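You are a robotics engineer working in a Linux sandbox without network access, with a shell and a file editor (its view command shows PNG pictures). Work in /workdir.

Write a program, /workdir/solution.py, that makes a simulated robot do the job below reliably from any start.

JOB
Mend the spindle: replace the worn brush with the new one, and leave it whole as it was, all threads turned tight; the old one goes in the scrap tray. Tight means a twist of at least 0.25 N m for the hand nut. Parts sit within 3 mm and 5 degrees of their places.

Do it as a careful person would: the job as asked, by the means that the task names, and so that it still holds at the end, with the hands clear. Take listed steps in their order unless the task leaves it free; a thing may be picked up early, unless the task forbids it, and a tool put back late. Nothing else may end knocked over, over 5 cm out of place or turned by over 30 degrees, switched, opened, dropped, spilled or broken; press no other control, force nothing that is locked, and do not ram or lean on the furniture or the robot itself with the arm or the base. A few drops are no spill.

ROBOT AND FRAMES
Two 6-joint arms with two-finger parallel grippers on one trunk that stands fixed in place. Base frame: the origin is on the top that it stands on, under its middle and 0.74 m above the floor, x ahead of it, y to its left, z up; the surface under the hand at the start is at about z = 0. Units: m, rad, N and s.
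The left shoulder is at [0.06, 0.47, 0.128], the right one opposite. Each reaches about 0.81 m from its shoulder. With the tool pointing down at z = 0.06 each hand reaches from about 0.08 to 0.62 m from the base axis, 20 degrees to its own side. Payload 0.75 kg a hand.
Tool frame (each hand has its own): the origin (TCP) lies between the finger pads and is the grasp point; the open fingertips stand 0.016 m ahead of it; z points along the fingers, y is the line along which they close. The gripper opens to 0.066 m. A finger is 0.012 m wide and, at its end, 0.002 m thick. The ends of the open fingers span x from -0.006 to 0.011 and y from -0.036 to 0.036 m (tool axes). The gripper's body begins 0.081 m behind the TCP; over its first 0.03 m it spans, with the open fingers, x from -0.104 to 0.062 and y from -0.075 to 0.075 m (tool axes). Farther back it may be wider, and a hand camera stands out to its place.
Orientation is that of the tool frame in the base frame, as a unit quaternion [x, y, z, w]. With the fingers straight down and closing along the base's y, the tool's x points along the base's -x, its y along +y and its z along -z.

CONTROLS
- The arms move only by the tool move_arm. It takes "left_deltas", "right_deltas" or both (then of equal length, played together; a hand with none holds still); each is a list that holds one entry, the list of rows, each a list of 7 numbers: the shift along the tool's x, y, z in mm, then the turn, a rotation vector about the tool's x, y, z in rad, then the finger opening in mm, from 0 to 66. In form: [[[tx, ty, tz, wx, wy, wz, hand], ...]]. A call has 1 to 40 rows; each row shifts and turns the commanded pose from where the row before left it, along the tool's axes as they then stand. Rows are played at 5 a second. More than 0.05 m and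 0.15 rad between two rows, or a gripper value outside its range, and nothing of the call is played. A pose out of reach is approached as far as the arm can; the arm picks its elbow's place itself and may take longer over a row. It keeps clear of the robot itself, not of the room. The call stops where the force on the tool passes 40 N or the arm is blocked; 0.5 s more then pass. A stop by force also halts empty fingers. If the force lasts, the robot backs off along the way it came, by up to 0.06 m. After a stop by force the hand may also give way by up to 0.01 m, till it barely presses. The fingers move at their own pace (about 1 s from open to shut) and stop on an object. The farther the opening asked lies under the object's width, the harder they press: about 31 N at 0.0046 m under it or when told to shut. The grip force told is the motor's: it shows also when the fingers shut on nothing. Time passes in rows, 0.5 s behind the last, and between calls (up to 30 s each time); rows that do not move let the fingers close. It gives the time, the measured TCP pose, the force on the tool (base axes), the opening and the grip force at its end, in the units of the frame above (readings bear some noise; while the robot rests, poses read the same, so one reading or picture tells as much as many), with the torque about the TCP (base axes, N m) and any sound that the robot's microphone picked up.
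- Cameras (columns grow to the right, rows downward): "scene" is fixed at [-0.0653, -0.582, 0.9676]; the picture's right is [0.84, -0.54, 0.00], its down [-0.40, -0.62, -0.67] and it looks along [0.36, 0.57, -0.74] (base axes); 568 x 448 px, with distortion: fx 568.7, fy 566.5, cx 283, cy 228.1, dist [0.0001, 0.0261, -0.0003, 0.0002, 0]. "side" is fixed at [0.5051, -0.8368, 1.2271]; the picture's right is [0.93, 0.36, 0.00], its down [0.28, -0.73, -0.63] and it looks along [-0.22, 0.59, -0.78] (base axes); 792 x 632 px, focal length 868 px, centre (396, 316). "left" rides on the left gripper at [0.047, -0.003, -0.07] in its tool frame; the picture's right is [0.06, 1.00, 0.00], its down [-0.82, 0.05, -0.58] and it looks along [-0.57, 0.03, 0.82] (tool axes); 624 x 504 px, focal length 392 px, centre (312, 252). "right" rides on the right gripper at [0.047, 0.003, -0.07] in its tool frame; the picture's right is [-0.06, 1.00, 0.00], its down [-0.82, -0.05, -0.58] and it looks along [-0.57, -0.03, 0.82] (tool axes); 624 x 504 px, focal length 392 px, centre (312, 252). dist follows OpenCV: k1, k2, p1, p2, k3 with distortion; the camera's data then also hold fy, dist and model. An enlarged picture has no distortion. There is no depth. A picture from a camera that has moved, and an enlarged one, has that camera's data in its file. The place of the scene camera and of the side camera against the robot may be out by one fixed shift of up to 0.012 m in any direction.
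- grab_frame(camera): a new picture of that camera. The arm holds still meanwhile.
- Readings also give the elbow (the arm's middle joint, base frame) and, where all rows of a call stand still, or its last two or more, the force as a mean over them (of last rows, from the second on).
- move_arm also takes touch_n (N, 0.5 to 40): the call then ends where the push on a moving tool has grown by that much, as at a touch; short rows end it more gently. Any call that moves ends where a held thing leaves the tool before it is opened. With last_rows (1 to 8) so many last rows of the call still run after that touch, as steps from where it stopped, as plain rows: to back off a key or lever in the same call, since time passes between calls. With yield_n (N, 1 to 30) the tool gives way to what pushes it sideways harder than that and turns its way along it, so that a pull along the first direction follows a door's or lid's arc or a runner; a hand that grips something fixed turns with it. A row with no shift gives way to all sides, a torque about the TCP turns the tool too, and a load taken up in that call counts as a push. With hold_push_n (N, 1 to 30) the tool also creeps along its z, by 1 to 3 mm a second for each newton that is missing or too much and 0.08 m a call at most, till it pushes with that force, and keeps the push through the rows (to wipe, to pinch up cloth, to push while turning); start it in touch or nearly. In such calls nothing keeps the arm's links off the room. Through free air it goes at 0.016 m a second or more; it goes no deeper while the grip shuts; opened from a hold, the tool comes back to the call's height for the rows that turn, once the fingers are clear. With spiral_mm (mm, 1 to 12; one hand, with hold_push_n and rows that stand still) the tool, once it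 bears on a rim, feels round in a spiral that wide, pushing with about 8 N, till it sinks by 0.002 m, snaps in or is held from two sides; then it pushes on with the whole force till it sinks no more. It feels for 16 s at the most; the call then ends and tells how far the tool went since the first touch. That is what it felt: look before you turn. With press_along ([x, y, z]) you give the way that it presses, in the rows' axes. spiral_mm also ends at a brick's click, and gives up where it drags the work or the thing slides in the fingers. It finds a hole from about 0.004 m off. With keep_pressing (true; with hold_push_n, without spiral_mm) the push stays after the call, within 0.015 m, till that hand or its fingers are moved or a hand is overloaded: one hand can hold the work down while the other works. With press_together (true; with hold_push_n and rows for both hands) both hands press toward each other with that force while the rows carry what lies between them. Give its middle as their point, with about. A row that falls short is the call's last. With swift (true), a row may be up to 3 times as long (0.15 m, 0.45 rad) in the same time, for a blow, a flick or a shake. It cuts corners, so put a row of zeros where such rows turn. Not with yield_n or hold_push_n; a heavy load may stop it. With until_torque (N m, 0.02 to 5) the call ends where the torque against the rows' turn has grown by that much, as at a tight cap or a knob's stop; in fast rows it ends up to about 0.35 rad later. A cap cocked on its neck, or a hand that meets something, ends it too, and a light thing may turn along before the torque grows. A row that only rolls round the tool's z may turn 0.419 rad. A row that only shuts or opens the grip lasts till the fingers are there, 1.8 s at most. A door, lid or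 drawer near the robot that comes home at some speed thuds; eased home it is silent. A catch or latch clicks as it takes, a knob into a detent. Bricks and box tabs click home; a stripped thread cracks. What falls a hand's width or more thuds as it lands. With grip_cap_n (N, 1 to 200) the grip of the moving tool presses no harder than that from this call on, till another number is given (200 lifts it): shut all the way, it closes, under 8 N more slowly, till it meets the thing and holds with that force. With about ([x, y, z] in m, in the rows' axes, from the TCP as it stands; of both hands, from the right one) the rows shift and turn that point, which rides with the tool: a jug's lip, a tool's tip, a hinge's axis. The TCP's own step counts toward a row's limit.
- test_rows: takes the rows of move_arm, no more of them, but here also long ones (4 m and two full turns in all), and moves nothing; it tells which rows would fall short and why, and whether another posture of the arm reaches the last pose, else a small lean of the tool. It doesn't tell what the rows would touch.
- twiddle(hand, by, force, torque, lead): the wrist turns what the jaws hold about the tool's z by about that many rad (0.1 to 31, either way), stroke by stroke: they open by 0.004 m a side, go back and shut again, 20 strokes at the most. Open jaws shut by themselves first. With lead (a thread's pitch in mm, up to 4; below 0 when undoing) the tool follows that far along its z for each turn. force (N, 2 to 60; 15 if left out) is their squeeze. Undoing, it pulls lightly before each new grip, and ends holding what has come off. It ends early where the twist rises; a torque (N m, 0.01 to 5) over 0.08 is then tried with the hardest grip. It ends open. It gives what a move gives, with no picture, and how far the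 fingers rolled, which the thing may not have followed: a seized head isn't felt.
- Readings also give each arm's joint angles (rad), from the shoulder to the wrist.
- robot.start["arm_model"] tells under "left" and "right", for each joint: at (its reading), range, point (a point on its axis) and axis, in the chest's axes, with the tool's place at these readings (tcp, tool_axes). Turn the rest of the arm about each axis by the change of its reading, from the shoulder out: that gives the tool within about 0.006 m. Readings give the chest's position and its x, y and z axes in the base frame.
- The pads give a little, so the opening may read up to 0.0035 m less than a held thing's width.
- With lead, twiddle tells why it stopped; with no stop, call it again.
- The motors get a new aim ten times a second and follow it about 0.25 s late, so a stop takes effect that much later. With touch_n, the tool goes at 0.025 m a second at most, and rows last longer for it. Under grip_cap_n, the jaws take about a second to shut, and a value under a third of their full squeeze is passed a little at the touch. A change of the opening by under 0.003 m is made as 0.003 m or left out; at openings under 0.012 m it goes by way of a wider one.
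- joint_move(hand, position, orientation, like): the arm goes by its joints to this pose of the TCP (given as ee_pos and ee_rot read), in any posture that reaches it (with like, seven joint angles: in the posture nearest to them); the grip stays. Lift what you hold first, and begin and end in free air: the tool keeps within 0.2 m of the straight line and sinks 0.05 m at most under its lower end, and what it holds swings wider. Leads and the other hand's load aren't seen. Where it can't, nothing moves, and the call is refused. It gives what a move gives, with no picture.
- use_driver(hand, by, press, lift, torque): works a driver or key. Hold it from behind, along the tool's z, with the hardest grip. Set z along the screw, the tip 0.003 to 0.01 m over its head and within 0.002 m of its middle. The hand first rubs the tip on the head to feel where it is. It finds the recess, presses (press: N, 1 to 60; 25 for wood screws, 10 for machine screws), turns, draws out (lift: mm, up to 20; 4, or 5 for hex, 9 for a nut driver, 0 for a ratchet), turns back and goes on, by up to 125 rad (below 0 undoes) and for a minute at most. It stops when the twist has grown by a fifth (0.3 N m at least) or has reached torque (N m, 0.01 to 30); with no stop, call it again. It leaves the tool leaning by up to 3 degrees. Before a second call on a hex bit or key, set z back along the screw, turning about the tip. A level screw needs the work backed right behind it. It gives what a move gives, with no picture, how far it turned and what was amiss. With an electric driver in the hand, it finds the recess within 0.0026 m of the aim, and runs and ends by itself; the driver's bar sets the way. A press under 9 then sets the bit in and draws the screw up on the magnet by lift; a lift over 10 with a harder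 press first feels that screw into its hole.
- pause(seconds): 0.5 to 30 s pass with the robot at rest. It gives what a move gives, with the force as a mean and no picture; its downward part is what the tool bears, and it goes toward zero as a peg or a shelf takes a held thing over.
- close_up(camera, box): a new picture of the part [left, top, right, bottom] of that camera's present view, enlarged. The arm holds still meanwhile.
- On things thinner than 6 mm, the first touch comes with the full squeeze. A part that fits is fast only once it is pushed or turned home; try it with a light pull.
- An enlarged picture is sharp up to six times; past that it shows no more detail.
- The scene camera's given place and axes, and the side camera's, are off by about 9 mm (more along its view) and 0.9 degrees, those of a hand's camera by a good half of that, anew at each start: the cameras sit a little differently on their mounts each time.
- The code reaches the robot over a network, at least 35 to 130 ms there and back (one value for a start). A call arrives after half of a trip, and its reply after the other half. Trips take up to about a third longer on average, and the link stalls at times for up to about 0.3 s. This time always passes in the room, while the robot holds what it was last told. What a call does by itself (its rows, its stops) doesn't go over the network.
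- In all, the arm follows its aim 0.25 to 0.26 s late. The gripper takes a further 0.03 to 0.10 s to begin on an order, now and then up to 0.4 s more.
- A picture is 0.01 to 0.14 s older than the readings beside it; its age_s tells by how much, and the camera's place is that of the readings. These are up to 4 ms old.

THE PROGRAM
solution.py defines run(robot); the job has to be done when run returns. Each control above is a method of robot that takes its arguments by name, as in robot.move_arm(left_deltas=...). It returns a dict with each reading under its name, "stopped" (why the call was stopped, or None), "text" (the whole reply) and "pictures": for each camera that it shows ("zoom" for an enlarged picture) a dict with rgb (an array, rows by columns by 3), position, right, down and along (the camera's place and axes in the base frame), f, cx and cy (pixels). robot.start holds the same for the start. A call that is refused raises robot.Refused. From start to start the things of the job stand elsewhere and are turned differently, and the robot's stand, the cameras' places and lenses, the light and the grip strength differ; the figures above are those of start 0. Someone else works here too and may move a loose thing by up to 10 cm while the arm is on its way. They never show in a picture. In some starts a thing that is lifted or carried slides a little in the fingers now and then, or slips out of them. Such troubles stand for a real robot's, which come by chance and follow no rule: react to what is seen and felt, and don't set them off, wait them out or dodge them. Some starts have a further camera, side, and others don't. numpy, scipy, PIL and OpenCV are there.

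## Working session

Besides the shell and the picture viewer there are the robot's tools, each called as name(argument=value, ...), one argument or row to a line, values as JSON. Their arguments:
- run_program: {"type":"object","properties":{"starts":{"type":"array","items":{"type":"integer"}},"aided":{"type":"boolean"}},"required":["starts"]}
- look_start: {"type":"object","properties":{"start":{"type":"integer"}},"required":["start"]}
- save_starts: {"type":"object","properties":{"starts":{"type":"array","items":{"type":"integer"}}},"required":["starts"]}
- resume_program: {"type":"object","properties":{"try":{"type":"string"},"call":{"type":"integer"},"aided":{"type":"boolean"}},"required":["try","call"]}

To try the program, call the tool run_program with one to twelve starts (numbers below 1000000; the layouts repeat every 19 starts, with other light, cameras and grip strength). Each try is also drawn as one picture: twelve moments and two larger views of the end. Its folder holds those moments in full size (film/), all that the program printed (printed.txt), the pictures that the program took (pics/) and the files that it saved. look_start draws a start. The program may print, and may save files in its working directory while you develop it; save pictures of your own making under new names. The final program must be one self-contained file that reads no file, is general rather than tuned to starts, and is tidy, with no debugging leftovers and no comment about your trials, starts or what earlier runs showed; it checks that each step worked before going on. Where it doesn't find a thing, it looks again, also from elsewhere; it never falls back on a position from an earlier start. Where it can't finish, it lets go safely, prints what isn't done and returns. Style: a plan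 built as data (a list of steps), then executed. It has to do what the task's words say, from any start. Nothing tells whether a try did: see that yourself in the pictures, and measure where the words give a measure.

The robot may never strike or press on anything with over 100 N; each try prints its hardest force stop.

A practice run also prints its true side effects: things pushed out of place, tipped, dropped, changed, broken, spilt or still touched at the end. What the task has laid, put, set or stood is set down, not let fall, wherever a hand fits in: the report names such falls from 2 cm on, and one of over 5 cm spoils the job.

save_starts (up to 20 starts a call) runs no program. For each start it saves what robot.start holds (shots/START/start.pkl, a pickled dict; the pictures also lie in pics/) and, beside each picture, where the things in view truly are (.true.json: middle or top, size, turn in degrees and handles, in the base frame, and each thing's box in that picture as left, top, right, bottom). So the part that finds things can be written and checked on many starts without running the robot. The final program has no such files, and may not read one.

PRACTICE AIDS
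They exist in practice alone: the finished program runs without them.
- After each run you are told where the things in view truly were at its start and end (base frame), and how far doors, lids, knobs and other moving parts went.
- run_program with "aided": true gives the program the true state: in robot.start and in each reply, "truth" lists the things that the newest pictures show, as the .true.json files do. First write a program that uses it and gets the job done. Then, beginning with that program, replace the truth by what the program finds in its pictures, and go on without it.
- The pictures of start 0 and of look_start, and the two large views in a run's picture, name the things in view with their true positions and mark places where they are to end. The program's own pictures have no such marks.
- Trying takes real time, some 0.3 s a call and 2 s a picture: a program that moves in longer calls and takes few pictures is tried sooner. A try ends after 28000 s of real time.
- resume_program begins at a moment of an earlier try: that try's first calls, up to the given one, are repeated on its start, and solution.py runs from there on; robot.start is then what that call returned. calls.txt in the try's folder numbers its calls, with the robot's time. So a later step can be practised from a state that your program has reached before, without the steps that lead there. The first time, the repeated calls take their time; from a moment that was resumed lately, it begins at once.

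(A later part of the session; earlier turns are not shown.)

```bash
cd /workdir; f(){ grep -v '^ *$' runs/$1/log.txt | grep -B$3 -A$4 -m$5 "$2" | sed 's/ q=\[[^]]*\]//; s/  */ /g; s/\[ /[/g; s/ \]/]/g; s/ sp=.*//' | cut -c1-210; }; f 017_start3 '!!' 7 12 1; echo ------; f 017_start15 '!!' 9 14 3; echo -----;  f 017_start5 '!!' 20 12 1
```

```text
 L grasp t=562 p=[279.9 365. 45.6] F=[1. -1. 2.] Tz=0.05 o=65.6 miss [0.5 -0.2 0.3] 0.3
 L grasp t=563 p=[279.6 365.1 30.6] F=[1. -1. 2.] Tz=-0.02 o=65.6 miss [0.2 -0.1 0.3] 0.4
 L grasp t=564 p=[279.5 365.3 21.6] F=[0. -0. 2.] Tz=-0.02 o=65.6 miss [0.1 0.1 -0.7] 0.3
 L close_on grip t=565 p=[279.2 365.5 21.4] F=[1. -0. 3.] Tz=0.00 o=37.8 
 L take_from_table* t=566 p=[280. 364.6 39.4] F=[-0. -0. -4.] Tz=-0.03 o=37.8 miss [0.4 -0.8 -0.9] 0.2
 L travel* t=568 p=[270.2 343. 224.1] F=[-0. 1. -2.] Tz=-0.04 o=0.0 stopped in row 9 (left hand): the held thing left the tool; the commanded pose is now the measured one
 heard: thud | stopped in row 9 (left hand): the held thing left the tool; the commanded pose is now the measured one miss [-2.1 189.8 19.1] 24.9
!! Trying to start the hand nut on its thread: the hand nut slipped out of the fingers. (call 298)
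 L regain grip t=570 p=[269.8 343.2 245.] F=[0. -0. 0.] Tz=0.00 o=65.9 
 L travel@S t=573 p=[-8.9 18. 226.1] F=[-2. 3. -2.] Tz=0.00 o=65.9 miss [2.3 1.1 -5.9] 0.6
 #54 see_spindle share=0.57 n=300 p=[270.6 152.8 -0.2] d=[-1.5 -0.4 -0.2] lean=[0.8 -0.01]
 #55 fit_nut share=0.18 n=28 p=[273.1 153.7 157.8] d=[0.2 1. -4.8] lean=[0.9 -0.39]
 #56 fit_nut share=0.17 n=27 p=[275. 151.5 160.4] d=[2.2 -1.2 -2.2] lean=[0.91 -0.17]
 #57 fit_nut share=0.18 n=28 p=[275.1 151.6 160.5] d=[2.3 -1.2 -2.1] lean=[0.84 -0.18]
 L travel t=577 p=[149.9 290.4 331.9] F=[1. -0. -1.] Tz=0.01 o=65.9 miss [-1.1 -1.4 1.9] 0.3
 L travel t=580 p=[219.8 348.6 328.4] F=[-2. 2. -4.] Tz=-0.02 o=65.9 miss [0.4 -0.5 -1.6] 0.2
 L travel t=584 p=[64.5 266.5 330.7] F=[0. -3. 3.] Tz=0.00 o=65.9 miss [0.1 -3.5 0.7] 0.3
!! Trying to start the hand nut on its thread: the left hand can't reach [0.13 0.28 0.33]. (call 307)
 L travel@S t=589 p=[-10.3 19.1 233.] F=[-2. 3. -3.] Tz=-0.03 o=65.9 miss [1. 2.2 1.] 0.3
 #58 see_spindle share=0.57 n=305 p=[270.6 153. 0.2] d=[-1.5 -0.2 0.2] lean=[0.74 -0.05]
------
 L travel t=550 p=[223.3 613.8 109.9] F=[-0. 0. 2.] Tz=0.02 o=65.9 miss [-1.9 -3. -0.1] 0.4
 #42 see_loose share=0.83 n=314 p=[238.6 629.2 -0.5] d=[-1.6 -0.9 -0.5] lean=[0.17 0.]
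 L grasp t=551 p=[241. 630.5 62.8] F=[1. 0. 2.] Tz=0.02 o=65.9 miss [0.7 -0. 2.6] 0.3
 L grasp t=552 p=[240.4 630.5 44.3] F=[1. -0. 2.] Tz=0.04 o=65.9 miss [0.1 -0.1 -1.] 0.1
 L grasp t=553 p=[239.1 631.2 36.8] F=[0. 2. 2.] Tz=0.05 o=65.9 miss [-1.2 0.7 -0.4] 0.4
 L grasp settle t=554 p=[240.1 629.2 33.9] F=[-1. -2. 1.] Tz=0.04 o=65.9 miss [-0.2 -1.3 -1.3] 0.4
 L grasp settle t=555 p=[240.5 629.1 33.9] F=[-1. -1. -1.] Tz=-0.04 o=65.9 miss [0.2 -1.4 -1.3] 0.3
 L close_on grip t=557 p=[240.8 629.6 33.9] F=[-0. -0. -1.] Tz=0.03 o=0.0 
 L close_on grip t=558 p=[241.1 629.9 34.1] F=[-1. -1. -1.] Tz=0.03 o=65.9 
!! Trying to put on the cotton mop: the fingers did not close on the cotton mop. (call 271)
 L regain t=561 p=[240.7 629.2 232.1] F=[0. 1. -2.] Tz=0.00 o=65.9 miss [-0.4 -0.7 0.1] 0.2
 L travel@S t=566 p=[-7.6 22.3 232.5] F=[-2. 4. -3.] Tz=0.01 o=65.9 miss [1.1 3.9 0.5] 0.3
 #43 see_spindle share=0.68 n=373 p=[233.4 97.5 -30.8] d=[1. -1.3 -30.8] lean=[-0.15 0.36]
 #44 is_seated share=0.18 n=62 p=[232.8 98.4 108.] d=[0.3 -0.3 -7.5] lean=[0.07 -0.12]
 L travel t=570 p=[150.5 290.9 329.9] F=[1. -2. 2.] Tz=-0.03 o=65.9 miss [-0.4 -1. -0.1] 0.5
 L travel t=574 p=[172. 368. 232.2] F=[1. -2. 2.] Tz=0.00 o=65.9 miss [0.4 -2. 0.2] 0.2
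 #45 see_loose share=0.18 n=68 p=[259.6 294.5 -56.3] d=[22.7 -17.1 -56.3] lean=[-5.91 7.71]
 L travel t=576 p=[220. 348.5 326.9] F=[-2. 1. -3.] Tz=-0.02 o=65.9 miss [0.7 -0.7 -3.1] 0.2
 L travel t=579 p=[173.9 373.4 235.3] F=[1. -1. 2.] Tz=-0.05 o=65.9 miss [0.7 1.7 3.3] 0.2
 #46 see_loose share=0.17 n=65 p=[258.8 292.8 -57.7] d=[19.2 -21.2 -57.7] lean=[-4.7 9.]
 L travel t=583 p=[63.2 270.8 327.9] F=[0. 3. -3.] Tz=-0.01 o=65.9 miss [-1.2 0.7 -2.1] 0.3
 L travel t=588 p=[170.8 366.9 232.8] F=[1. -2. 2.] Tz=-0.02 o=65.9 miss [0.1 -2. 0.8] 0.2
 #47 see_loose share=0.19 n=76 p=[231.3 316. 7.3] d=[-3.3 5.4 7.3] lean=[1.89 1.33]
!! Trying to put on the cotton mop: the left hand can't reach [0.14 0.34 0.31]. (call 286)
 L travel@S t=592 p=[-6.6 18.5 232.] F=[-2. 4. -3.] Tz=0.01 o=65.9 miss [2.1 0.2 -0.] 0.2
 #48 see_spindle share=0.68 n=363 p=[234.2 97.7 -30.7] d=[1.9 -1.1 -30.7] lean=[-0.61 0.27]
 #49 is_seated share=0.19 n=65 p=[232.8 98.3 107.8] d=[0.3 -0.3 -7.8] lean=[-0.03 -0.1]
 L travel t=596 p=[150.1 294. 329.6] F=[1. -3. 2.] Tz=0.00 o=65.9 miss [-0.7 2.1 -0.4] 0.2
 L travel t=600 p=[170.8 368.6 232.4] F=[1. -2. 2.] Tz=-0.03 o=65.9 miss [-1. -1.6 0.4] 0.3
 #50 see_loose share=0.19 n=77 p=[232.4 313.8 3.1] d=[-5.4 2.2 3.1] lean=[2.56 3.29]
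 L travel t=602 p=[217.9 348.3 328.4] F=[-2. 1. -3.] Tz=0.04 o=65.9 miss [-1.4 -0.9 -1.6] 0.1
 L travel t=607 p=[220.4 580.8 232.3] F=[1. 1. 2.] Tz=0.01 o=65.9 miss [-0.9 -0.4 0.3] 0.2
 #51 see_loose share=0.84 n=348 p=[319.3 650.2 1.5] d=[-0.9 0.9 1.5] lean=[0.09 -0.08]
 L travel t=610 p=[303.6 637.5 110.8] F=[1. 0. 2.] Tz=0.03 o=65.9 miss [0.8 -1.1 0.8] 0.2
 #52 see_loose share=0.83 n=318 p=[320.9 651.5 -0.5] d=[1.7 1.4 -0.5] lean=[0.14 0.03]
 L grasp t=612 p=[322.6 652.1 58.6] F=[1. 0. 2.] Tz=-0.01 o=65.9 miss [-0. -0.5 -1.6] 0.2
 L grasp t=613 p=[322.4 653. 45.6] F=[0. 0. 2.] Tz=-0.04 o=65.9 miss [-0.3 0.4 0.4] 0.2
 L grasp t=614 p=[321.6 652.3 36.3] F=[1. 0. 2.] Tz=-0.02 o=65.9 miss [-1.1 -0.3 -0.8] 0.3
 L grasp settle t=615 p=[321.8 653.3 34.8] F=[-1. -0. 2.] Tz=-0.04 o=65.9 miss [-0.9 0.7 -0.4] 0.4
 L close_on grip t=617 p=[322.2 653.4 34.6] F=[0. 1. 3.] Tz=-0.02 o=34.6 
 L take_from_table* t=618 p=[319.8 652.1 41.2] F=[1. 0. 1.] Tz=0.03 o=0.0 stopped in row 3 (left hand): the held thing left the tool; the commanded pose is now the measured one miss [-0.5 -0.1 1.5] 0.3
!! Trying to put on the cotton mop: the cotton mop slipped out of the fingers. (call 304)
 L regain grip t=620 p=[321.6 653.3 76.1] F=[1. 0. 0.] Tz=0.02 o=65.9 
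 L regain t=622 p=[321.6 653.2 226.8] F=[-1. -1. -2.] Tz=-0.02 o=65.9 miss [0. -0.1 -5.2] 1.1
 L travel@S t=628 p=[-12.6 20.3 232.2] F=[-2. 4. -2.] Tz=0.00 o=65.9 miss [-4. 2. 0.2] 0.4
 #53 see_spindle share=0.69 n=377 p=[233.8 97.6 -30.7] d=[1.5 -1.2 -30.7] lean=[-0.48 0.26]
 #54 is_seated share=0.12 n=40 p=[232.7 98.1 110.9] d=[0.3 -0.6 -4.7] lean=[0.13 -0.59]
 L travel t=632 p=[151.4 290.4 329.5] F=[1. -3. 3.] Tz=-0.04 o=65.9 miss [0.5 -1.5 -0.5] 0.3
 L travel t=636 p=[170.1 370.5 230.2] F=[1. -2. 3.] Tz=0.01 o=65.9 miss [-1.5 0.6 -1.8] 0.3
 #55 see_loose share=0.17 n=67 p=[257.8 296.4 -50.7] d=[20.3 -14.4 -50.7] lean=[-6.11 6.16]
 L travel t=638 p=[219. 348.7 331.2] F=[-2. 1. -3.] Tz=0.00 o=65.9 miss [-0.3 -0.5 1.2] 0.2
 L travel t=643 p=[220.1 581.8 230.5] F=[2. 2. 2.] Tz=0.02 o=65.9 miss [-0.1 -0.3 -1.5] 0.1
 #56 see_loose share=0.86 n=356 p=[317.1 650.7 1.4] d=[-1.4 -0.2 1.4] lean=[0.14 -0.02]
 L travel t=646 p=[301.7 638.6 110.6] F=[1. 0. 3.] Tz=0.03 o=65.9 miss [1. -0.5 0.6] 0.4
 #57 see_loose share=0.83 n=316 p=[318.9 652. -0.4] d=[1.8 1.3 -0.4] lean=[0.04 0.01]
 L grasp t=648 p=[319.2 652.7 60.7] F=[1. 0. 2.] Tz=0.03 o=65.9 miss [-1.4 -0.4 0.5] 0.1
-----
 R grasp settle t=356 p=[211.1 69.5 32.2] F=[-2. -2. 1.] Tz=-0.08 o=65.6 miss [0.7 -0.5 -2.7] 0.1
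 R grasp settle t=357 p=[211.4 68.9 31.8] F=[1. 1. -2.] Tz=-0.03 o=65.6 miss [1. -1.1 -3.1] 0.4
 R close_on grip t=359 p=[211.2 69. 31.9] F=[1. 2. -1.] Tz=-0.05 o=36.8 
 R take_from_table* t=360 p=[207.9 72.5 37.2] F=[0. 1. -4.] Tz=-0.13 o=36.8 miss [-0. -0.7 -2.9] 0.1
 R travel*@S t=364 p=[1.7 -1. 207.7] F=[-3. -9. -3.] Tz=0.00 o=36.8 miss [1.8 -0.4 2.7] 0.2
 #31 see_held share=0.94 n=189 p=[274.8 205.8 205.6] d=[0.5 3.9 -2.1] lean=[-0.02 0.26]
 R thread_onto_shaft*@S t=365 p=[0.2 0.4 192.8] F=[5. 12. 1.] Tz=0.00 o=36.8 miss [0.3 0.7 -1.2] 0.4
 R thread_onto_shaft*@S t=366 p=[-1.5 -0.7 188.2] F=[4. 9. 1.] Tz=0.00 o=36.8 miss [-1.4 -0.7 0.2] 0.2
 R thread_onto_shaft settle*@S t=367 p=[-0.7 0.6 184.] F=[2. 5. 1.] Tz=0.02 o=36.8 miss [-0.7 0.4 1.] 0.5
 R thread_onto_shaft settle*@S t=368 p=[-0.2 -0.1 185.9] F=[-3. -9. -3.] Tz=-0.03 o=36.8 miss [-0.2 -0.3 2.9] 0.4
 R bear_down*@S t=373 p=[0.3 3.5 179.8] F=[1. 3. 5.] Tz=-0.03 o=34.9 
 R bear_down*@S t=378 p=[0.5 3.5 179.8] F=[2. 5. 7.] Tz=0.03 o=34.9 
 R thread_onto_shaft*@S t=394 p=[1.8 8.1 179.8] F=[0. 0. 9.] Tz=0.04 o=34.4 
 the right tool went since the first touch: [0.0008, 0.0037, -0.0004]
 R bear_down*@S t=399 p=[1.8 8.1 179.7] F=[-1. -4. 7.] Tz=-0.07 o=34.4 
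 R thread_onto_shaft*@S t=416 p=[1.8 5. 179.7] F=[0. 1. 9.] Tz=0.08 o=34.4 
 the right tool went since the first touch: [-0.0001, -0.0029, 0.0]
 R bear_down*@S t=421 p=[1.2 2.8 179.7] F=[-0. 1. 7.] Tz=-0.02 o=34.4 
 R thread_onto_shaft*@S t=438 p=[1.6 0.7 179.9] F=[0. 1. 9.] Tz=0.08 o=34.4 
 the right tool went since the first touch: [0.0001, -0.0027, -0.0002]
!! Trying to put on the new brush: the new brush did not slide home. (call 196)
 R draw_off*@S t=439 p=[1.5 -0.5 179.6] F=[-2. -4. 6.] Tz=-0.04 o=34.4 miss [2. 0.1 -16.2] 1.5
 R draw_off*@S t=440 p=[1.6 -3.2 180.1] F=[-1. 0. -2.] Tz=-0.03 o=34.4 miss [1.7 -2. -15.6] 2.2
 R draw_off*@S t=442 p=[1.2 -0.1 189.4] F=[3. 8. -0.] Tz=0.02 o=34.4 miss [1.2 0.3 -6.6] 0.6
 R travel*@S t=443 p=[-0.5 -1.7 201.3] F=[3. 6. -1.] Tz=0.01 o=34.4 miss [-0.3 -0.7 -3.6] 0.6
 #32 see_held share=0.88 n=165 p=[272.6 204.1 201.2] d=[0.5 2.8 -0.1] lean=[0.91 2.27]
 R thread_onto_shaft*@S t=444 p=[0.2 -0.2 195.5] F=[4. 11. 0.] Tz=-0.01 o=34.4 miss [0.3 -0.1 1.5] 0.2
 R thread_onto_shaft*@S t=445 p=[0.1 0.1 186.6] F=[3. 8. -0.] Tz=0.04 o=34.4 miss [0.2 0.1 -1.4] 0.2
 R thread_onto_shaft settle*@S t=446 p=[0.3 0.2 184.8] F=[4. 10. 1.] Tz=0.03 o=34.4 miss [0.3 0.2 1.8] 0.3
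 R thread_onto_shaft settle*@S t=448 p=[-0.2 -0.2 182.7] F=[4. 10. 1.] Tz=0.04 o=34.4 miss [-0.2 -0.2 -0.3] 0.3
 R bear_down*@S t=452 p=[-0.9 0.5 160.] F=[2. 5. 3.] Tz=0.03 o=34.4 
 R bear_down*@S t=457 p=[-0.8 0.7 160.1] F=[1. 0. 6.] Tz=0.07 o=34.4 
 R thread_onto_shaft*@S t=469 p=[-0.6 1. 86.5] F=[-1. -3. 4.] Tz=0.08 o=34.4 
```

```bash
cd /workdir && ls && wc -l src/*.py dev/*.py && cat src/a_head.py src/b_model.py
```

```text
dev
pics
runs
shots
solution.py
src
start0
tmp
    63 src/a_head.py
   113 src/b_model.py
   379 src/c_vision.py
   281 src/d_arm.py
   618 src/e_job.py
    64 dev/base.py
    17 dev/cal.py
    22 dev/cal2.py
    29 dev/dbg.py
    56 dev/dev.py
    14 dev/e1.py
    18 dev/e2.py
    25 dev/e3.py
    16 dev/e4.py
    18 dev/e5.py
    39 dev/e6.py
    57 dev/e7.py
    15 dev/e8.py
    89 dev/fing0.py
   105 dev/fit0.py
    37 dev/fr.py
    16 dev/g2.py
    39 dev/geom.py
    35 dev/kin.py
    18 dev/kin2.py
    18 dev/lay.py
    14 dev/mont.py
    30 dev/mv.py
    22 dev/t1.py
     7 dev/t2.py
    12 dev/t3.py
    13 dev/t4.py
    11 dev/t5.py
    12 dev/t6.py
    16 dev/vr.py
     1 dev/x1.py
  2339 total
import cv2
import numpy as np
from scipy.spatial.transform import Rotation

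MM = 0.001
UP = np.array([0.0, 0.0, 1.0])


# ---------------------------------------------------------------- geometry

def unit(v):
    return v / (np.linalg.norm(v, axis=-1, keepdims=True) + 1e-12)


def turn(rotvec):
    return Rotation.from_rotvec(rotvec).as_matrix()


def rotvec(matrix):
    return Rotation.from_matrix(matrix).as_rotvec()


def swing(a, b):
    """The smallest rotation that takes direction a to direction b."""
    axis = np.cross(a, b)
    return turn(unit(axis) * np.arctan2(np.linalg.norm(axis), a @ b))


def heading(angle):
    return np.array([np.cos(angle), np.sin(angle), 0.0])


def flat(v):
    return np.array([v[0], v[1], 0.0])


class Pose:
    """A place p and axes R. a @ b chains poses; a(points) maps points."""

    def __init__(self, p=(0, 0, 0), R=None):
        self.p = np.array(p, float)
        self.R = np.eye(3) if R is None else np.array(R, float)

    def __matmul__(self, other):
        return Pose(self(other.p), self.R @ other.R)

    def __call__(self, points):
        return np.asarray(points) @ self.R.T + self.p

    @property
    def inv(self):
        return Pose(-self.R.T @ self.p, self.R.T)

    @property
    def axis(self):
        return self.R[:, 2]

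    def raised(self, height):
        return Pose(self.p + height * self.axis, self.R)

    def shifted(self, offset):
        return Pose(self.p + offset, self.R)


# ---------------------------------------------------------------- the parts

BLACK, GREY, CREAM, RED = (38, 37, 36), (56, 55, 53), (165, 160, 135), (140, 50, 52)
STEEL, BRASS, BLUE = (150, 150, 150), (150, 105, 25), (45, 70, 105)
WOOD, STRAW, BRISTLE = (160, 114, 66), (152, 116, 66), (112, 84, 46)
TABLE, YELLOW, HOLE = (122, 96, 72), (165, 125, 20), (30, 24, 18)


class Solid:
    """An upright cylinder, or an eight-sided prism, of a part (sizes in mm)."""

    def __init__(self, radius, low, high, colour, crisp=True, sides=0):
        self.radius, self.low, self.high = radius * MM, low * MM, high * MM
        self.colour, self.crisp, self.sides = colour, crisp, sides


def hub(colour):
    return [Solid(25.3, -0.1, 17.9, colour), Solid(18.1, 17.9, 30.5, colour), Solid(6.1, -0.2, 30.6, HOLE)]


def brush(bristles, core, wood):
    return [Solid(50, 1, 14.5, bristles, False), Solid(43, 14, 16.2, core, False), Solid(24.9, 16.2, 18.1, wood),
            Solid(18.1, 18.1, 30.5, wood), Solid(6.1, -0.2, 30.6, HOLE)]


SHAPES = {
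    "base": [Solid(55, 0, 10, BLUE, False), Solid(22, 10, 34, BLUE, False),
             Solid(22, 34, 40, STEEL), Solid(5.8, 40, 177, STEEL), Solid(4.5, 177, 180, STEEL)],
    "worn brush": brush(BLACK, GREY, BLACK),
    "new brush": brush(BRISTLE, STRAW, WOOD),
    "spacer": [Solid(19.2, 0, 14.1, BRASS), Solid(6.2, -0.1, 14.2, HOLE)],
    "felt disc": [Solid(51, 0, 17.7, RED), *hub(BLACK)],
    "cotton mop": [Solid(51, 0, 17.7, CREAM), *hub(BLACK)],
    "clamp flange": [Solid(28.5, 0, 4, STEEL), Solid(15.7, 4, 16.9, STEEL), Solid(6.2, -0.1, 17, HOLE)],
    "hand nut": [Solid(11.7, 0, 5.9, STEEL), Solid(20.6, 5.9, 20.5, BLACK, sides=8),
                 Solid(6.2, -0.1, 20.6, HOLE)],
}
SEAT = {"base": 0.0, "worn brush": 40.2 * MM, "new brush": 40.2 * MM, "spacer": 70.8 * MM,
        "felt disc": 85 * MM, "cotton mop": 115.5 * MM, "clamp flange": 146 * MM,
        "hand nut": 162.9 * MM}


def stack_shape(names):
    """The solids of the base and of these parts, seated on it."""
    return [Solid(s.radius / MM, (s.low + SEAT[n]) / MM, (s.high + SEAT[n]) / MM,
                  s.colour, s.crisp, s.sides)
            for n in ["base", *names] for s in SHAPES[n]]


def cast(solids, origin, rays):
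    """For each ray in the solids' frame: the distance to the first hit and its shaded colour."""
    origin = np.broadcast_to(origin, rays.shape)
    depth = np.full(len(rays), np.inf)
    colour = np.zeros((len(rays), 3))
    safe = np.where(np.abs(rays[:, 2]) < 1e-9, 1e-9, rays[:, 2])
    a = (rays[:, :2] ** 2).sum(1) + 1e-12
    b = (origin[:, :2] * rays[:, :2]).sum(1)
    c = (origin[:, :2] ** 2).sum(1)
    for s in solids:
        if s.sides:
            angles = (np.arange(s.sides // 2) + 0.5) * 2 * np.pi / s.sides
            normals = np.array([np.cos(angles), np.sin(angles)])
            half = s.radius * np.cos(np.pi / s.sides)
            speed, start = rays[:, :2] @ normals + 1e-12, origin[:, :2] @ normals
            t0, t1 = (-half - start) / speed, (half - start) / speed
            enter, leave = np.minimum(t0, t1).max(1), np.maximum(t0, t1).min(1)
        else:
            root = np.sqrt(np.maximum(b * b - a * (c - s.radius ** 2), 0))
            enter, leave = (-b - root) / a, (-b + root) / a
        z0, z1 = (s.low - origin[:, 2]) / safe, (s.high - origin[:, 2]) / safe
        cap = np.minimum(z0, z1)
        first = np.maximum(enter, cap)
        hit = (first < np.minimum(leave, np.maximum(z0, z1))) & (first > 0) & (first < depth)
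        shade = np.where(cap[hit] > enter[hit], np.where(safe[hit] < 0, 1.0, 0.5), 0.72)
        depth[hit] = first[hit]
        colour[hit] = shade[:, None] * s.colour
    return depth, colour


def outline(solids, eye):
    """Points and tangents on the rims of the solids and on their sides as seen from eye."""
    points, tangents = [], []

    def segment(a, b, count):
        u = (np.arange(count)[:, None] + 1.0) / (count + 1)
        points.append(a + u * (b - a))
        tangents.append(np.tile(unit(b - a), (count, 1)))

    for s in solids:
        if not s.crisp:
            continue
        low, high = UP * s.low, UP * s.high
        count = int(np.clip((s.high - s.low) / (1.2 * MM), 0, 50))
        if s.sides:
            corners = [s.radius * heading(2 * np.pi * k / s.sides) for k in range(s.sides + 1)]
            for a, b in zip(corners, corners[1:]):
                segment(a + low, b + low, 8)
                segment(a + high, b + high, 8)
                segment(a + low, a + high, count)
            continue
        angles = np.linspace(0, 2 * np.pi, int(30 + 2000 * s.radius), endpoint=False)
        ring = np.c_[np.cos(angles), np.sin(angles), 0 * angles]
        for level in (low, high):
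            points.append(s.radius * ring + level)
            tangents.append(np.cross(UP, ring))
        away = np.hypot(eye[0], eye[1])
        if away > 1.2 * s.radius and count:
            for sign in (-1, 1):
                side = s.radius * heading(np.arctan2(eye[1], eye[0]) + sign * np.arccos(s.radius / away))
                segment(side + low, side + high, count)
    return np.vstack(points), np.vstack(tangents)
```

```bash
cd /workdir && cat src/c_vision.py
```

```text
# ---------------------------------------------------------------- seeing

def tones(rgb):
    """Log brightness and two log colour ratios: a colour cast only shifts them."""
    r, g, b = np.moveaxis(np.log(np.asarray(rgb, np.float32) + 12), -1, 0)
    return np.stack([(r + g + b) / 3, 2.5 * (r - g), 1.5 * (g - b)], -1)


class View:
    """A picture with its camera. free marks the pixels that the own fingers leave open."""

    def __init__(self, picture, pose=None):
        self.f, self.centre = picture["f"], np.array([picture["cx"], picture["cy"]])
        self.rgb = np.ascontiguousarray(picture["rgb"][..., :3])
        if picture.get("dist") is not None:
            def lens(fy):
                return np.array([[self.f, 0, self.centre[0]], [0, fy, self.centre[1]], [0, 0, 1]])
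            self.rgb = cv2.undistort(self.rgb, lens(picture.get("fy", self.f)),
                                     np.array(picture["dist"], float), None, lens(self.f))
        axes = np.c_[picture["right"], picture["down"], picture["along"]]
        self.pose = pose or Pose(picture["position"], turn(rotvec(axes)))
        self.size = np.array(self.rgb.shape[1::-1])
        self.free = np.ones(self.rgb.shape[:2], np.uint8)
        self.soft = np.sqrt(cv2.GaussianBlur(self.rgb.astype(np.float32), (0, 0), 0.9) + 4)

    def project(self, points):
        local = self.pose.inv(points)
        return self.centre + self.f * local[..., :2] / np.maximum(local[..., 2:], 1e-3)

    def rays(self, pixels):
        xy = (np.asarray(pixels, float) - self.centre) / self.f
        return unit(np.concatenate([xy, np.ones_like(xy[..., :1])], -1)) @ self.pose.R.T

    def on_plane(self, pixels, height):
        rays = self.rays(pixels)
        return self.pose.p + rays * (height - self.pose.p[2]) / np.minimum(rays[..., 2:], -1e-3)

    def shows(self, pixels, margin=3):
        inside = np.all((pixels > margin) & (pixels < self.size - margin), -1)
        x, y = np.moveaxis(np.clip(pixels, 0, self.size - 1).astype(int), -1, 0)
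        return inside & (self.free[y, x] > 0)

    def sample(self, pixels):
        x, y = np.moveaxis((pixels - 0.5).astype(np.float32), -1, 0)
        return cv2.remap(self.soft, x.copy(), y.copy(), cv2.INTER_LINEAR, borderMode=cv2.BORDER_REPLICATE)

    def normals(self, points, tangents):
        along = unit(self.project(points + 1e-4 * tangents) - self.project(points))
        return np.c_[along[:, 1], -along[:, 0]]

    def find_edges(self, pixels, normals, reach, sign):
        """The offset along each normal of the best edge (brighter ahead where sign > 0).
        A long search is blurred, so that it passes over fine lines."""
        pitch = max(0.5, reach / 12)
        count = int(np.ceil(reach / pitch)) + 3
        steps = np.arange(-count, count + 1) * pitch
        line = self.sample(pixels[:, None] + steps[:, None] * normals[:, None])
        if reach > 4:
            line = cv2.GaussianBlur(line, (9, 1), reach / pitch / 8, borderType=cv2.BORDER_REPLICATE)
        change, steps = line[:, 2:] - line[:, :-2], steps[1:-1]
        power = np.linalg.norm(change, axis=2)
        peak = (power[:, 1:-1] >= power[:, :-2]) & (power[:, 1:-1] > power[:, 2:])
        peak &= change[:, 1:-1].sum(2) * sign[:, None] >= 0
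        score = peak * np.minimum(power[:, 1:-1], 2.5) * np.exp(-(steps[1:-1] / reach) ** 2)
        best, rows = score.argmax(1) + 1, np.arange(len(score))
        before, at, after = (power[rows, best + k] for k in (-1, 0, 1))
        offset = steps[best] + 0.5 * pitch * (before - after) / np.minimum(before - 2 * at + after, -1e-6)
        return offset, (score.max(1) > 0) & (at > 0.2)


def paint(view, pixels, things, floor=None):
    """Distance and expected colour at these pixels for things = [(solids, pose), ...]."""
    rays = view.rays(pixels)
    depth, colour = np.full(len(rays), np.inf), np.zeros((len(rays), 3))
    owner = np.full(len(rays), -1)
    if floor is not None:
        colour[:] = floor
    for k, (solids, pose) in enumerate(things):
        d, c = cast(solids, pose.inv(view.pose.p), rays @ pose.R)
        nearer = d < depth
        depth[nearer], colour[nearer], owner[nearer] = d[nearer], c[nearer], k
    return depth, colour, owner


def model_edges(view, solids, pose, others=()):
    """The edges of a part that this view should show: points, pixels, normals, contrast sign."""
    local, tangents = outline(solids, pose.inv(view.pose.p))
    pixels = view.project(pose(local))
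    keep = view.shows(pixels)
    local, tangents, pixels = local[keep], tangents[keep], pixels[keep]
    points = pose(local)
    normals = view.normals(points, tangents @ pose.R.T)
    away = np.linalg.norm(points - view.pose.p, axis=1)
    things = [(solids, pose), *others]
    gap = normals * 0.25 * MM * view.f / away[:, None]
    d0, c0, k0 = paint(view, pixels - gap, things)
    d1, c1, k1 = paint(view, pixels + gap, things)
    seen = (paint(view, pixels, things)[0] > away - 1.5 * MM) & (np.maximum(d0, d1) > away - 1.5 * MM)
    known = (k0 >= 0) & (k1 >= 0)
    contrast = tones(c1) - tones(c0)
    keep = seen & ((k0 == 0) | (k1 == 0)) & (~known | (np.linalg.norm(contrast, axis=1) > 0.15))
    sign = np.where(known & (np.abs(contrast[:, 0]) > 0.55), np.sign(contrast[:, 0]), 0)
    return local[keep], pixels[keep], normals[keep], sign[keep]


def nudged(pose, x, pivot):
    """pose shifted by x[:3] (mm) and turned by x[3:] (degrees) about its own point pivot."""
    R = pose.R @ turn(np.radians(x[3:]))
    return Pose(pose(pivot + x[:3] * MM) - R @ pivot, R)


def solve(residuals, x, spread, scale, rounds=4):
    """Robust least squares from x, with a prior of this spread about zero."""
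    prior = np.diag(1.0 / np.asarray(spread, float) ** 2)
    for _ in range(rounds):
        r = residuals(x)
        J = np.stack([(residuals(x + 1e-3 * e) - r) / 1e-3 for e in np.eye(len(x))], 1)
        weight = 0.5 / (1 + (r / scale) ** 2)
        information = J.T @ (J * weight[:, None]) + prior
        x = x - np.linalg.solve(information, J.T @ (weight * r) + prior @ x)
    return x, np.sqrt(np.diag(np.linalg.inv(information)))


class Fit:
    """A measured pose, the share of the expected edges found there, and its uncertainty."""

    def __init__(self, pose, share, count, spread):
        self.pose, self.share, self.count, self.spread = pose, share, count, spread

    def good(self, share=0.5):
        return self.share >= share and self.count >= 25


def track(views, solids, pose, shift=10.0, lean=3.0, others=(), reach=2.5):
    """Pull a part's model onto the edges in the views. shift (mm) and lean (degrees) are the
    doubt in the given pose; reach (mm) is how far the first edge search goes."""
    pivot = UP * np.mean([s.high for s in solids if s.crisp])
    spin = 30.0 if any(s.sides for s in solids) else 1e-3
    x, doubt = np.zeros(6), np.full(6, np.inf)
    for share in (1, 1, 1, 0.7, 0.5, 0.3, 0.15, 0)[0 if reach > 2 else 2:]:
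        now, matches, total = nudged(pose, x, pivot), [], 0
        for view in views:
            local, pixels, normals, sign = model_edges(view, solids, now, others)
            if len(local) < 3:
                continue
            per_mm = MM * view.f / np.linalg.norm(now(pivot) - view.pose.p)
            offset, found = view.find_edges(pixels, normals, max(2.0, share * reach * per_mm, 0.4 * per_mm), sign)
            target = pixels + offset[:, None] * normals
            matches.append((view, local[found], target[found], normals[found], max(1.0, per_mm / 3)))
            total += len(local)
        if sum(len(m[1]) for m in matches) < 12:
            return Fit(pose, 0.0, 0, doubt)

        def residuals(y):
            at = nudged(pose, y, pivot)
            return np.concatenate([((v.project(at(P)) - q) * n).sum(1) / k for v, P, q, n, k in matches])

        x, doubt = solve(residuals, x, [shift] * 3 + [lean, lean, spin], 0.5 + reach * share)
    close = int((np.abs(residuals(x)) < 1.0).sum())
    return Fit(nudged(pose, x, pivot), close / total, close, doubt)


def match(view, solids, pose, reach, others=(), floor=TABLE, zooms=(0.9, 1.0, 1.1)):
    """Slide a drawing of the part over the picture, up to reach (m) from pose.
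    Gives the best place and its correlation."""
    corners = pose(np.array([s.radius * heading(a) + UP * z for s in solids
                             for z in (s.low, s.high) for a in np.arange(8) * np.pi / 4]))
    middle = corners.mean(0)
    away = np.linalg.norm(middle - view.pose.p)
    pixels = view.project(corners)
    step = max(1.0, np.sqrt(np.prod(np.ptp(pixels, axis=0))) / 70)
    size = np.round(view.size / step).astype(int)
    step = view.size / size
    free = cv2.resize(view.free.astype(np.float32), tuple(size), interpolation=cv2.INTER_AREA)
    image = tones(cv2.resize(view.rgb, tuple(size), interpolation=cv2.INTER_AREA))
    span = int(min(reach * view.f / away / step[0], size.max())) + 1
    best = (-1.0, pose)
    for zoom in zooms:
        trial = pose.shifted((middle - view.pose.p) * (zoom - 1))
        box = view.project(corners + trial.p - pose.p) / step
        low = np.maximum(box.min(0) - 8, -span).astype(int)
        high = np.minimum(box.max(0) + 8, size + span).astype(int)
        if np.any(high - low < 8):
            continue
        grid = np.stack(np.meshgrid(np.arange(low[0], high[0]), np.arange(low[1], high[1])), -1)
        _, colour, owner = paint(view, (grid.reshape(-1, 2) + 0.5) * step, [(solids, trial), *others], floor)
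        owner = owner.reshape(grid.shape[:2])
        drawing = cv2.GaussianBlur(tones(colour.reshape(*owner.shape, 3)), (0, 0), 0.6)
        weight = (owner == 0).astype(np.float32)
        rim = cv2.dilate(weight, cv2.getStructuringElement(cv2.MORPH_ELLIPSE, (13, 13)))
        weight = np.maximum(weight, 0.7 * rim * ((owner > 0) | (floor is not None))).astype(np.float32)
        if weight.sum() < 30:
            continue
        shift = np.float32([[1, 0, span - low[0]], [0, 1, span - low[1]]])
        window = tuple(high - low + 2 * span)
        valid, scene = cv2.warpAffine(free, shift, window), cv2.warpAffine(image, shift, window)

        def slide(a, b):
            return cv2.matchTemplate(np.float32(a), np.float32(b), cv2.TM_CCORR).astype(float)

        area = np.maximum(slide(valid, weight), 1e-3)
        cross = seen = drawn = 0
        for k in range(3):
            a, b = scene[..., k] - image[..., k].mean(), drawing[..., k] - drawing[..., k].mean()
            sum_a, sum_b = slide(valid * a, weight), slide(valid, weight * b)
            cross += slide(valid * a, weight * b) - sum_a * sum_b / area
            seen += slide(valid * a * a, weight) - sum_a ** 2 / area
            drawn += slide(valid, weight * b * b) - sum_b ** 2 / area
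        seen, drawn = np.maximum(seen, 1e-3 * area), np.maximum(drawn, 1e-3 * area)
        score = cross / np.maximum(np.sqrt(seen * drawn), 0.4 * (seen + drawn))
        score *= np.minimum(1, area / (0.5 * weight.sum())) * (area > 0.2 * weight.sum())
        y, x = np.unravel_index(score.argmax(), score.shape)
        if score[y, x] > best[0]:
            centre = view.project(middle)
            R = swing(view.rays(centre), view.rays(centre + (np.array([x, y]) - span) * step))
            moved = middle + trial.p - pose.p - view.pose.p
            best = (float(score[y, x]), trial.shifted(R @ moved - moved))
    return best[1], best[0]


def refine(view, solids, pose, others=()):
    """The best fit from near pose. Close rims are easily taken for each other, so it starts
    from several depths."""
    ray = unit(pose(UP * max(s.high for s in solids) / 2) - view.pose.p)
    fits = [track([view], solids, pose.shifted(ray * depth * MM), 5, 2, others, 2.5 if depth == 0 else 1.5)
            for depth in (0, -4, 4)]
    return max((track([view], solids, fit.pose, 30, 15, others, 1.5) for fit in fits), key=lambda fit: fit.share)


def locate(view, solids, guess, reach, others=(), floor=None):
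    """The pose of a part that stands upright within reach (m) of guess."""
    near = refine(view, solids, guess, others) if reach <= 5 * MM else None
    if near and near.good(0.75):
        return near
    pose, _ = match(view, solids, guess, max(reach, 0.02), others, floor)
    pose, _ = match(view, solids, pose, 0.01, others, floor, (0.95, 1.0, 1.05))
    for _ in range(2):
        fit = track([view], solids, pose, 20, 5, others, 5)
        pose = fit.pose
        if fit.good(0.65):
            break
    fit = refine(view, solids, pose, others)
    return near if near and near.share > fit.share else fit


def candidates(view, solids):
    """Places on the table where this view may show an upright part: [(correlation, place), ...]."""
    found = []
    for u in np.stack(np.meshgrid(np.arange(5) + 0.5, np.arange(4) + 0.5), -1).reshape(-1, 2) / [5, 4]:
        guess = flat(view.on_plane(u * view.size, max(s.high for s in solids) / 2))
        if on_bench(guess, 0.15):
            cell = 0.75 * view.size[0] / 5 / view.f * np.linalg.norm(guess - view.pose.p)
            for reach in (cell, 0.02):
                pose, score = match(view, solids, Pose(guess), reach, zooms=(1.0,))
                middle = pose(UP * max(s.high for s in solids) / 2)
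                guess = flat(view.on_plane(view.project(middle), middle[2] - pose.p[2]))
                if score < 0.3 or not on_bench(guess):
                    break
            else:
                found.append((score, guess))
    return sorted(found, key=lambda item: -item[0])


# The table within the arms' reach, as a grid of cells.
CELL = 5 * MM
BENCH = np.stack(np.meshgrid(np.arange(-0.1, 0.75, CELL), np.arange(-0.95, 0.95, CELL), [0.0]), -1)[:, :, 0]
TRAY_SIDE, TRAY_RIM, TRAY_FLOOR = 0.15, 0.026, 0.004


def on_bench(point, margin=0.0):
    return bool(np.all((point[:2] > BENCH[0, 0, :2] - margin) & (point[:2] < BENCH[-1, -1, :2] + margin)))


def bench_tones(view, height=0.0):
    """For each cell: its tones at this height less those of the bare table, and whether it shows."""
    pixels = view.project(BENCH + UP * height)
    shown = view.shows(pixels) & (view.pose.inv(BENCH)[..., 2] > 0.05)
    seen = tones(view.sample(pixels) ** 2 - 4)
    brown = shown & (np.linalg.norm((seen - tones(TABLE))[..., 1:], axis=-1) < 0.35)
    return seen - (np.median(seen[brown], 0) if brown.sum() > 200 else tones(TABLE)), shown


def is_bare(tone):
    return (np.linalg.norm(tone[..., 1:], axis=-1) < 0.15) & (tone[..., 0] > -0.7) & (tone[..., 0] < 0.3)


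def is_yellow(tone):
    return (tone[..., 2] > 0.6) & (np.abs(tone[..., 1]) < 0.45)


def is_white(tone):
    return (tone[..., 0] > 0.3) & (tone[..., 1] < -0.15)


def clearance(blocked):
    """For each cell, how far it is to the nearest patch of blocked cells."""
    patches = cv2.morphologyEx(blocked.astype(np.uint8), cv2.MORPH_OPEN, np.ones((2, 2), np.uint8))
    return np.minimum(cv2.distanceTransform(1 - patches, cv2.DIST_L2, 5) * CELL, 1.0)


def find_tray(views):
    """The middle of the yellow square in these views, and the share of it that shows."""
    evidence = np.zeros(BENCH.shape[:2], np.float32)
    for view in views:
        (foot, foot_shown), (rim, rim_shown) = bench_tones(view, 0.003), bench_tones(view, TRAY_RIM - 0.003)
        evidence += foot_shown & rim_shown & is_yellow(foot) & is_yellow(rim)
        evidence -= foot_shown & is_bare(foot) | rim_shown & is_bare(rim)
    offsets = np.stack(np.mgrid[-22:23, -22:23], -1) * CELL
    scores = []
    for angle in np.radians(np.arange(0, 90, 5)):
        square = np.abs(offsets @ turn(UP * angle)[:2, :2]).max(-1) < TRAY_SIDE / 2
        scores.append(cv2.filter2D(np.clip(evidence, -1, 1), -1, np.float32(square / square.sum()),
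                                   borderType=cv2.BORDER_CONSTANT))
    score = np.max(scores, 0)
    return BENCH[score > score.max() - 0.015].mean(0), float(score.max())


# One finger at a closed grip, in tool axes (mm): the tip's corners, and points back along its edges.
TIP_NEAR, TIP_FAR, TIP_OUTER = np.array([[6.9, 0, 16], [-3.1, 0, 16.1], [6.9, 1.55, 16]]) * MM
BACK_FAR, BACK_OUTER = np.array([[-11.8, 0, -36], [19.1, 12.75, -31]]) * MM


def finger_corners(opening, sign):
    corners = np.array([BACK_FAR, TIP_FAR, TIP_NEAR, TIP_OUTER, BACK_OUTER])
    return (corners + [0, opening / 2, 0]) * [1, sign, 1]


def mask_fingers(view, tool, opening):
    for sign in (-1, 1):
        corners = finger_corners(opening, sign)
        back = corners[[4, 0]] + [[0, sign * 0.03, -0.01], [0, sign * 0.03, -0.01]]
        polygon = view.project(tool(np.vstack([corners, back])))
        cv2.fillPoly(view.free, [np.clip(polygon, -2e4, 2e4).astype(np.int32)], 0)
    view.free = cv2.erode(view.free, np.ones((3, 3), np.uint8), iterations=int(1 + view.f / 200))


def fit_mount(shots, mount):
    """The hand camera's true pose in the tool frame, from the outline of the fingers in
    shots = [(picture, opening), ...]. Gives the pose and the share of edges found."""
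    items = []
    for picture, opening in shots:
        points, tangents, outward = [], [], []
        for sign in (-1, 1):
            corners = finger_corners(opening, sign)
            for a, b, count in zip(corners, corners[1:], (30, 16, 2, 30)):
                points.append(np.linspace(a, b, count + 2)[1:-1])
                tangents.append(np.tile(unit(b - a), (count, 1)))
                outward += [sign] * count
        items.append((View(picture, mount), np.vstack(points), np.vstack(tangents), np.array(outward)))

    view, points, tangents, outward = items[0]
    keep = view.shows(view.project(points), 25)
    normals = (view.normals(points, tangents) * outward[:, None])[keep]
    light = np.log(view.soft.sum(2))
    offsets = np.mgrid[-15:15.1:0.75, -15:15.1:0.75, -16:16.1:2].reshape(3, -1).T
    local = mount.inv(points[keep])[None] - offsets[:, None] * MM
    pixels = view.centre + view.f * local[..., :2] / local[..., 2:]
    out, inside = (np.clip(pixels + k * normals, 0, view.size - 1).astype(int) for k in (3.5, -3.5))
    step = light[out[..., 1], out[..., 0]] - light[inside[..., 1], inside[..., 0]]
    x = np.r_[offsets[np.clip(step, -0.1, 0.3).mean(1).argmax()], 0, 0, 0]
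    for reach in (7, 5, 3, 2, 2):
        matches, total = [], 0
        for view, points, tangents, outward in items:
            view.pose = nudged(mount, x, np.zeros(3))
            pixels, normals = view.project(points), view.normals(points, tangents)
            offset, found = view.find_edges(pixels, normals, reach, outward)
            found &= view.shows(pixels)
            total += view.shows(pixels).sum()
            matches.append((view, points[found], (pixels + offset[:, None] * normals)[found], normals[found]))

        def residuals(y):
            for view, *_ in matches:
                view.pose = nudged(mount, y, np.zeros(3))
            return np.concatenate([((v.project(P) - q) * n).sum(1) * 2 for v, P, q, n in matches])

        x, _ = solve(residuals, x, [5, 5, 5, 0.6, 0.6, 0.6], reach / 2.5)
    return nudged(mount, x, np.zeros(3)), float((np.abs(residuals(x)) < 1.5).sum() / total)
```

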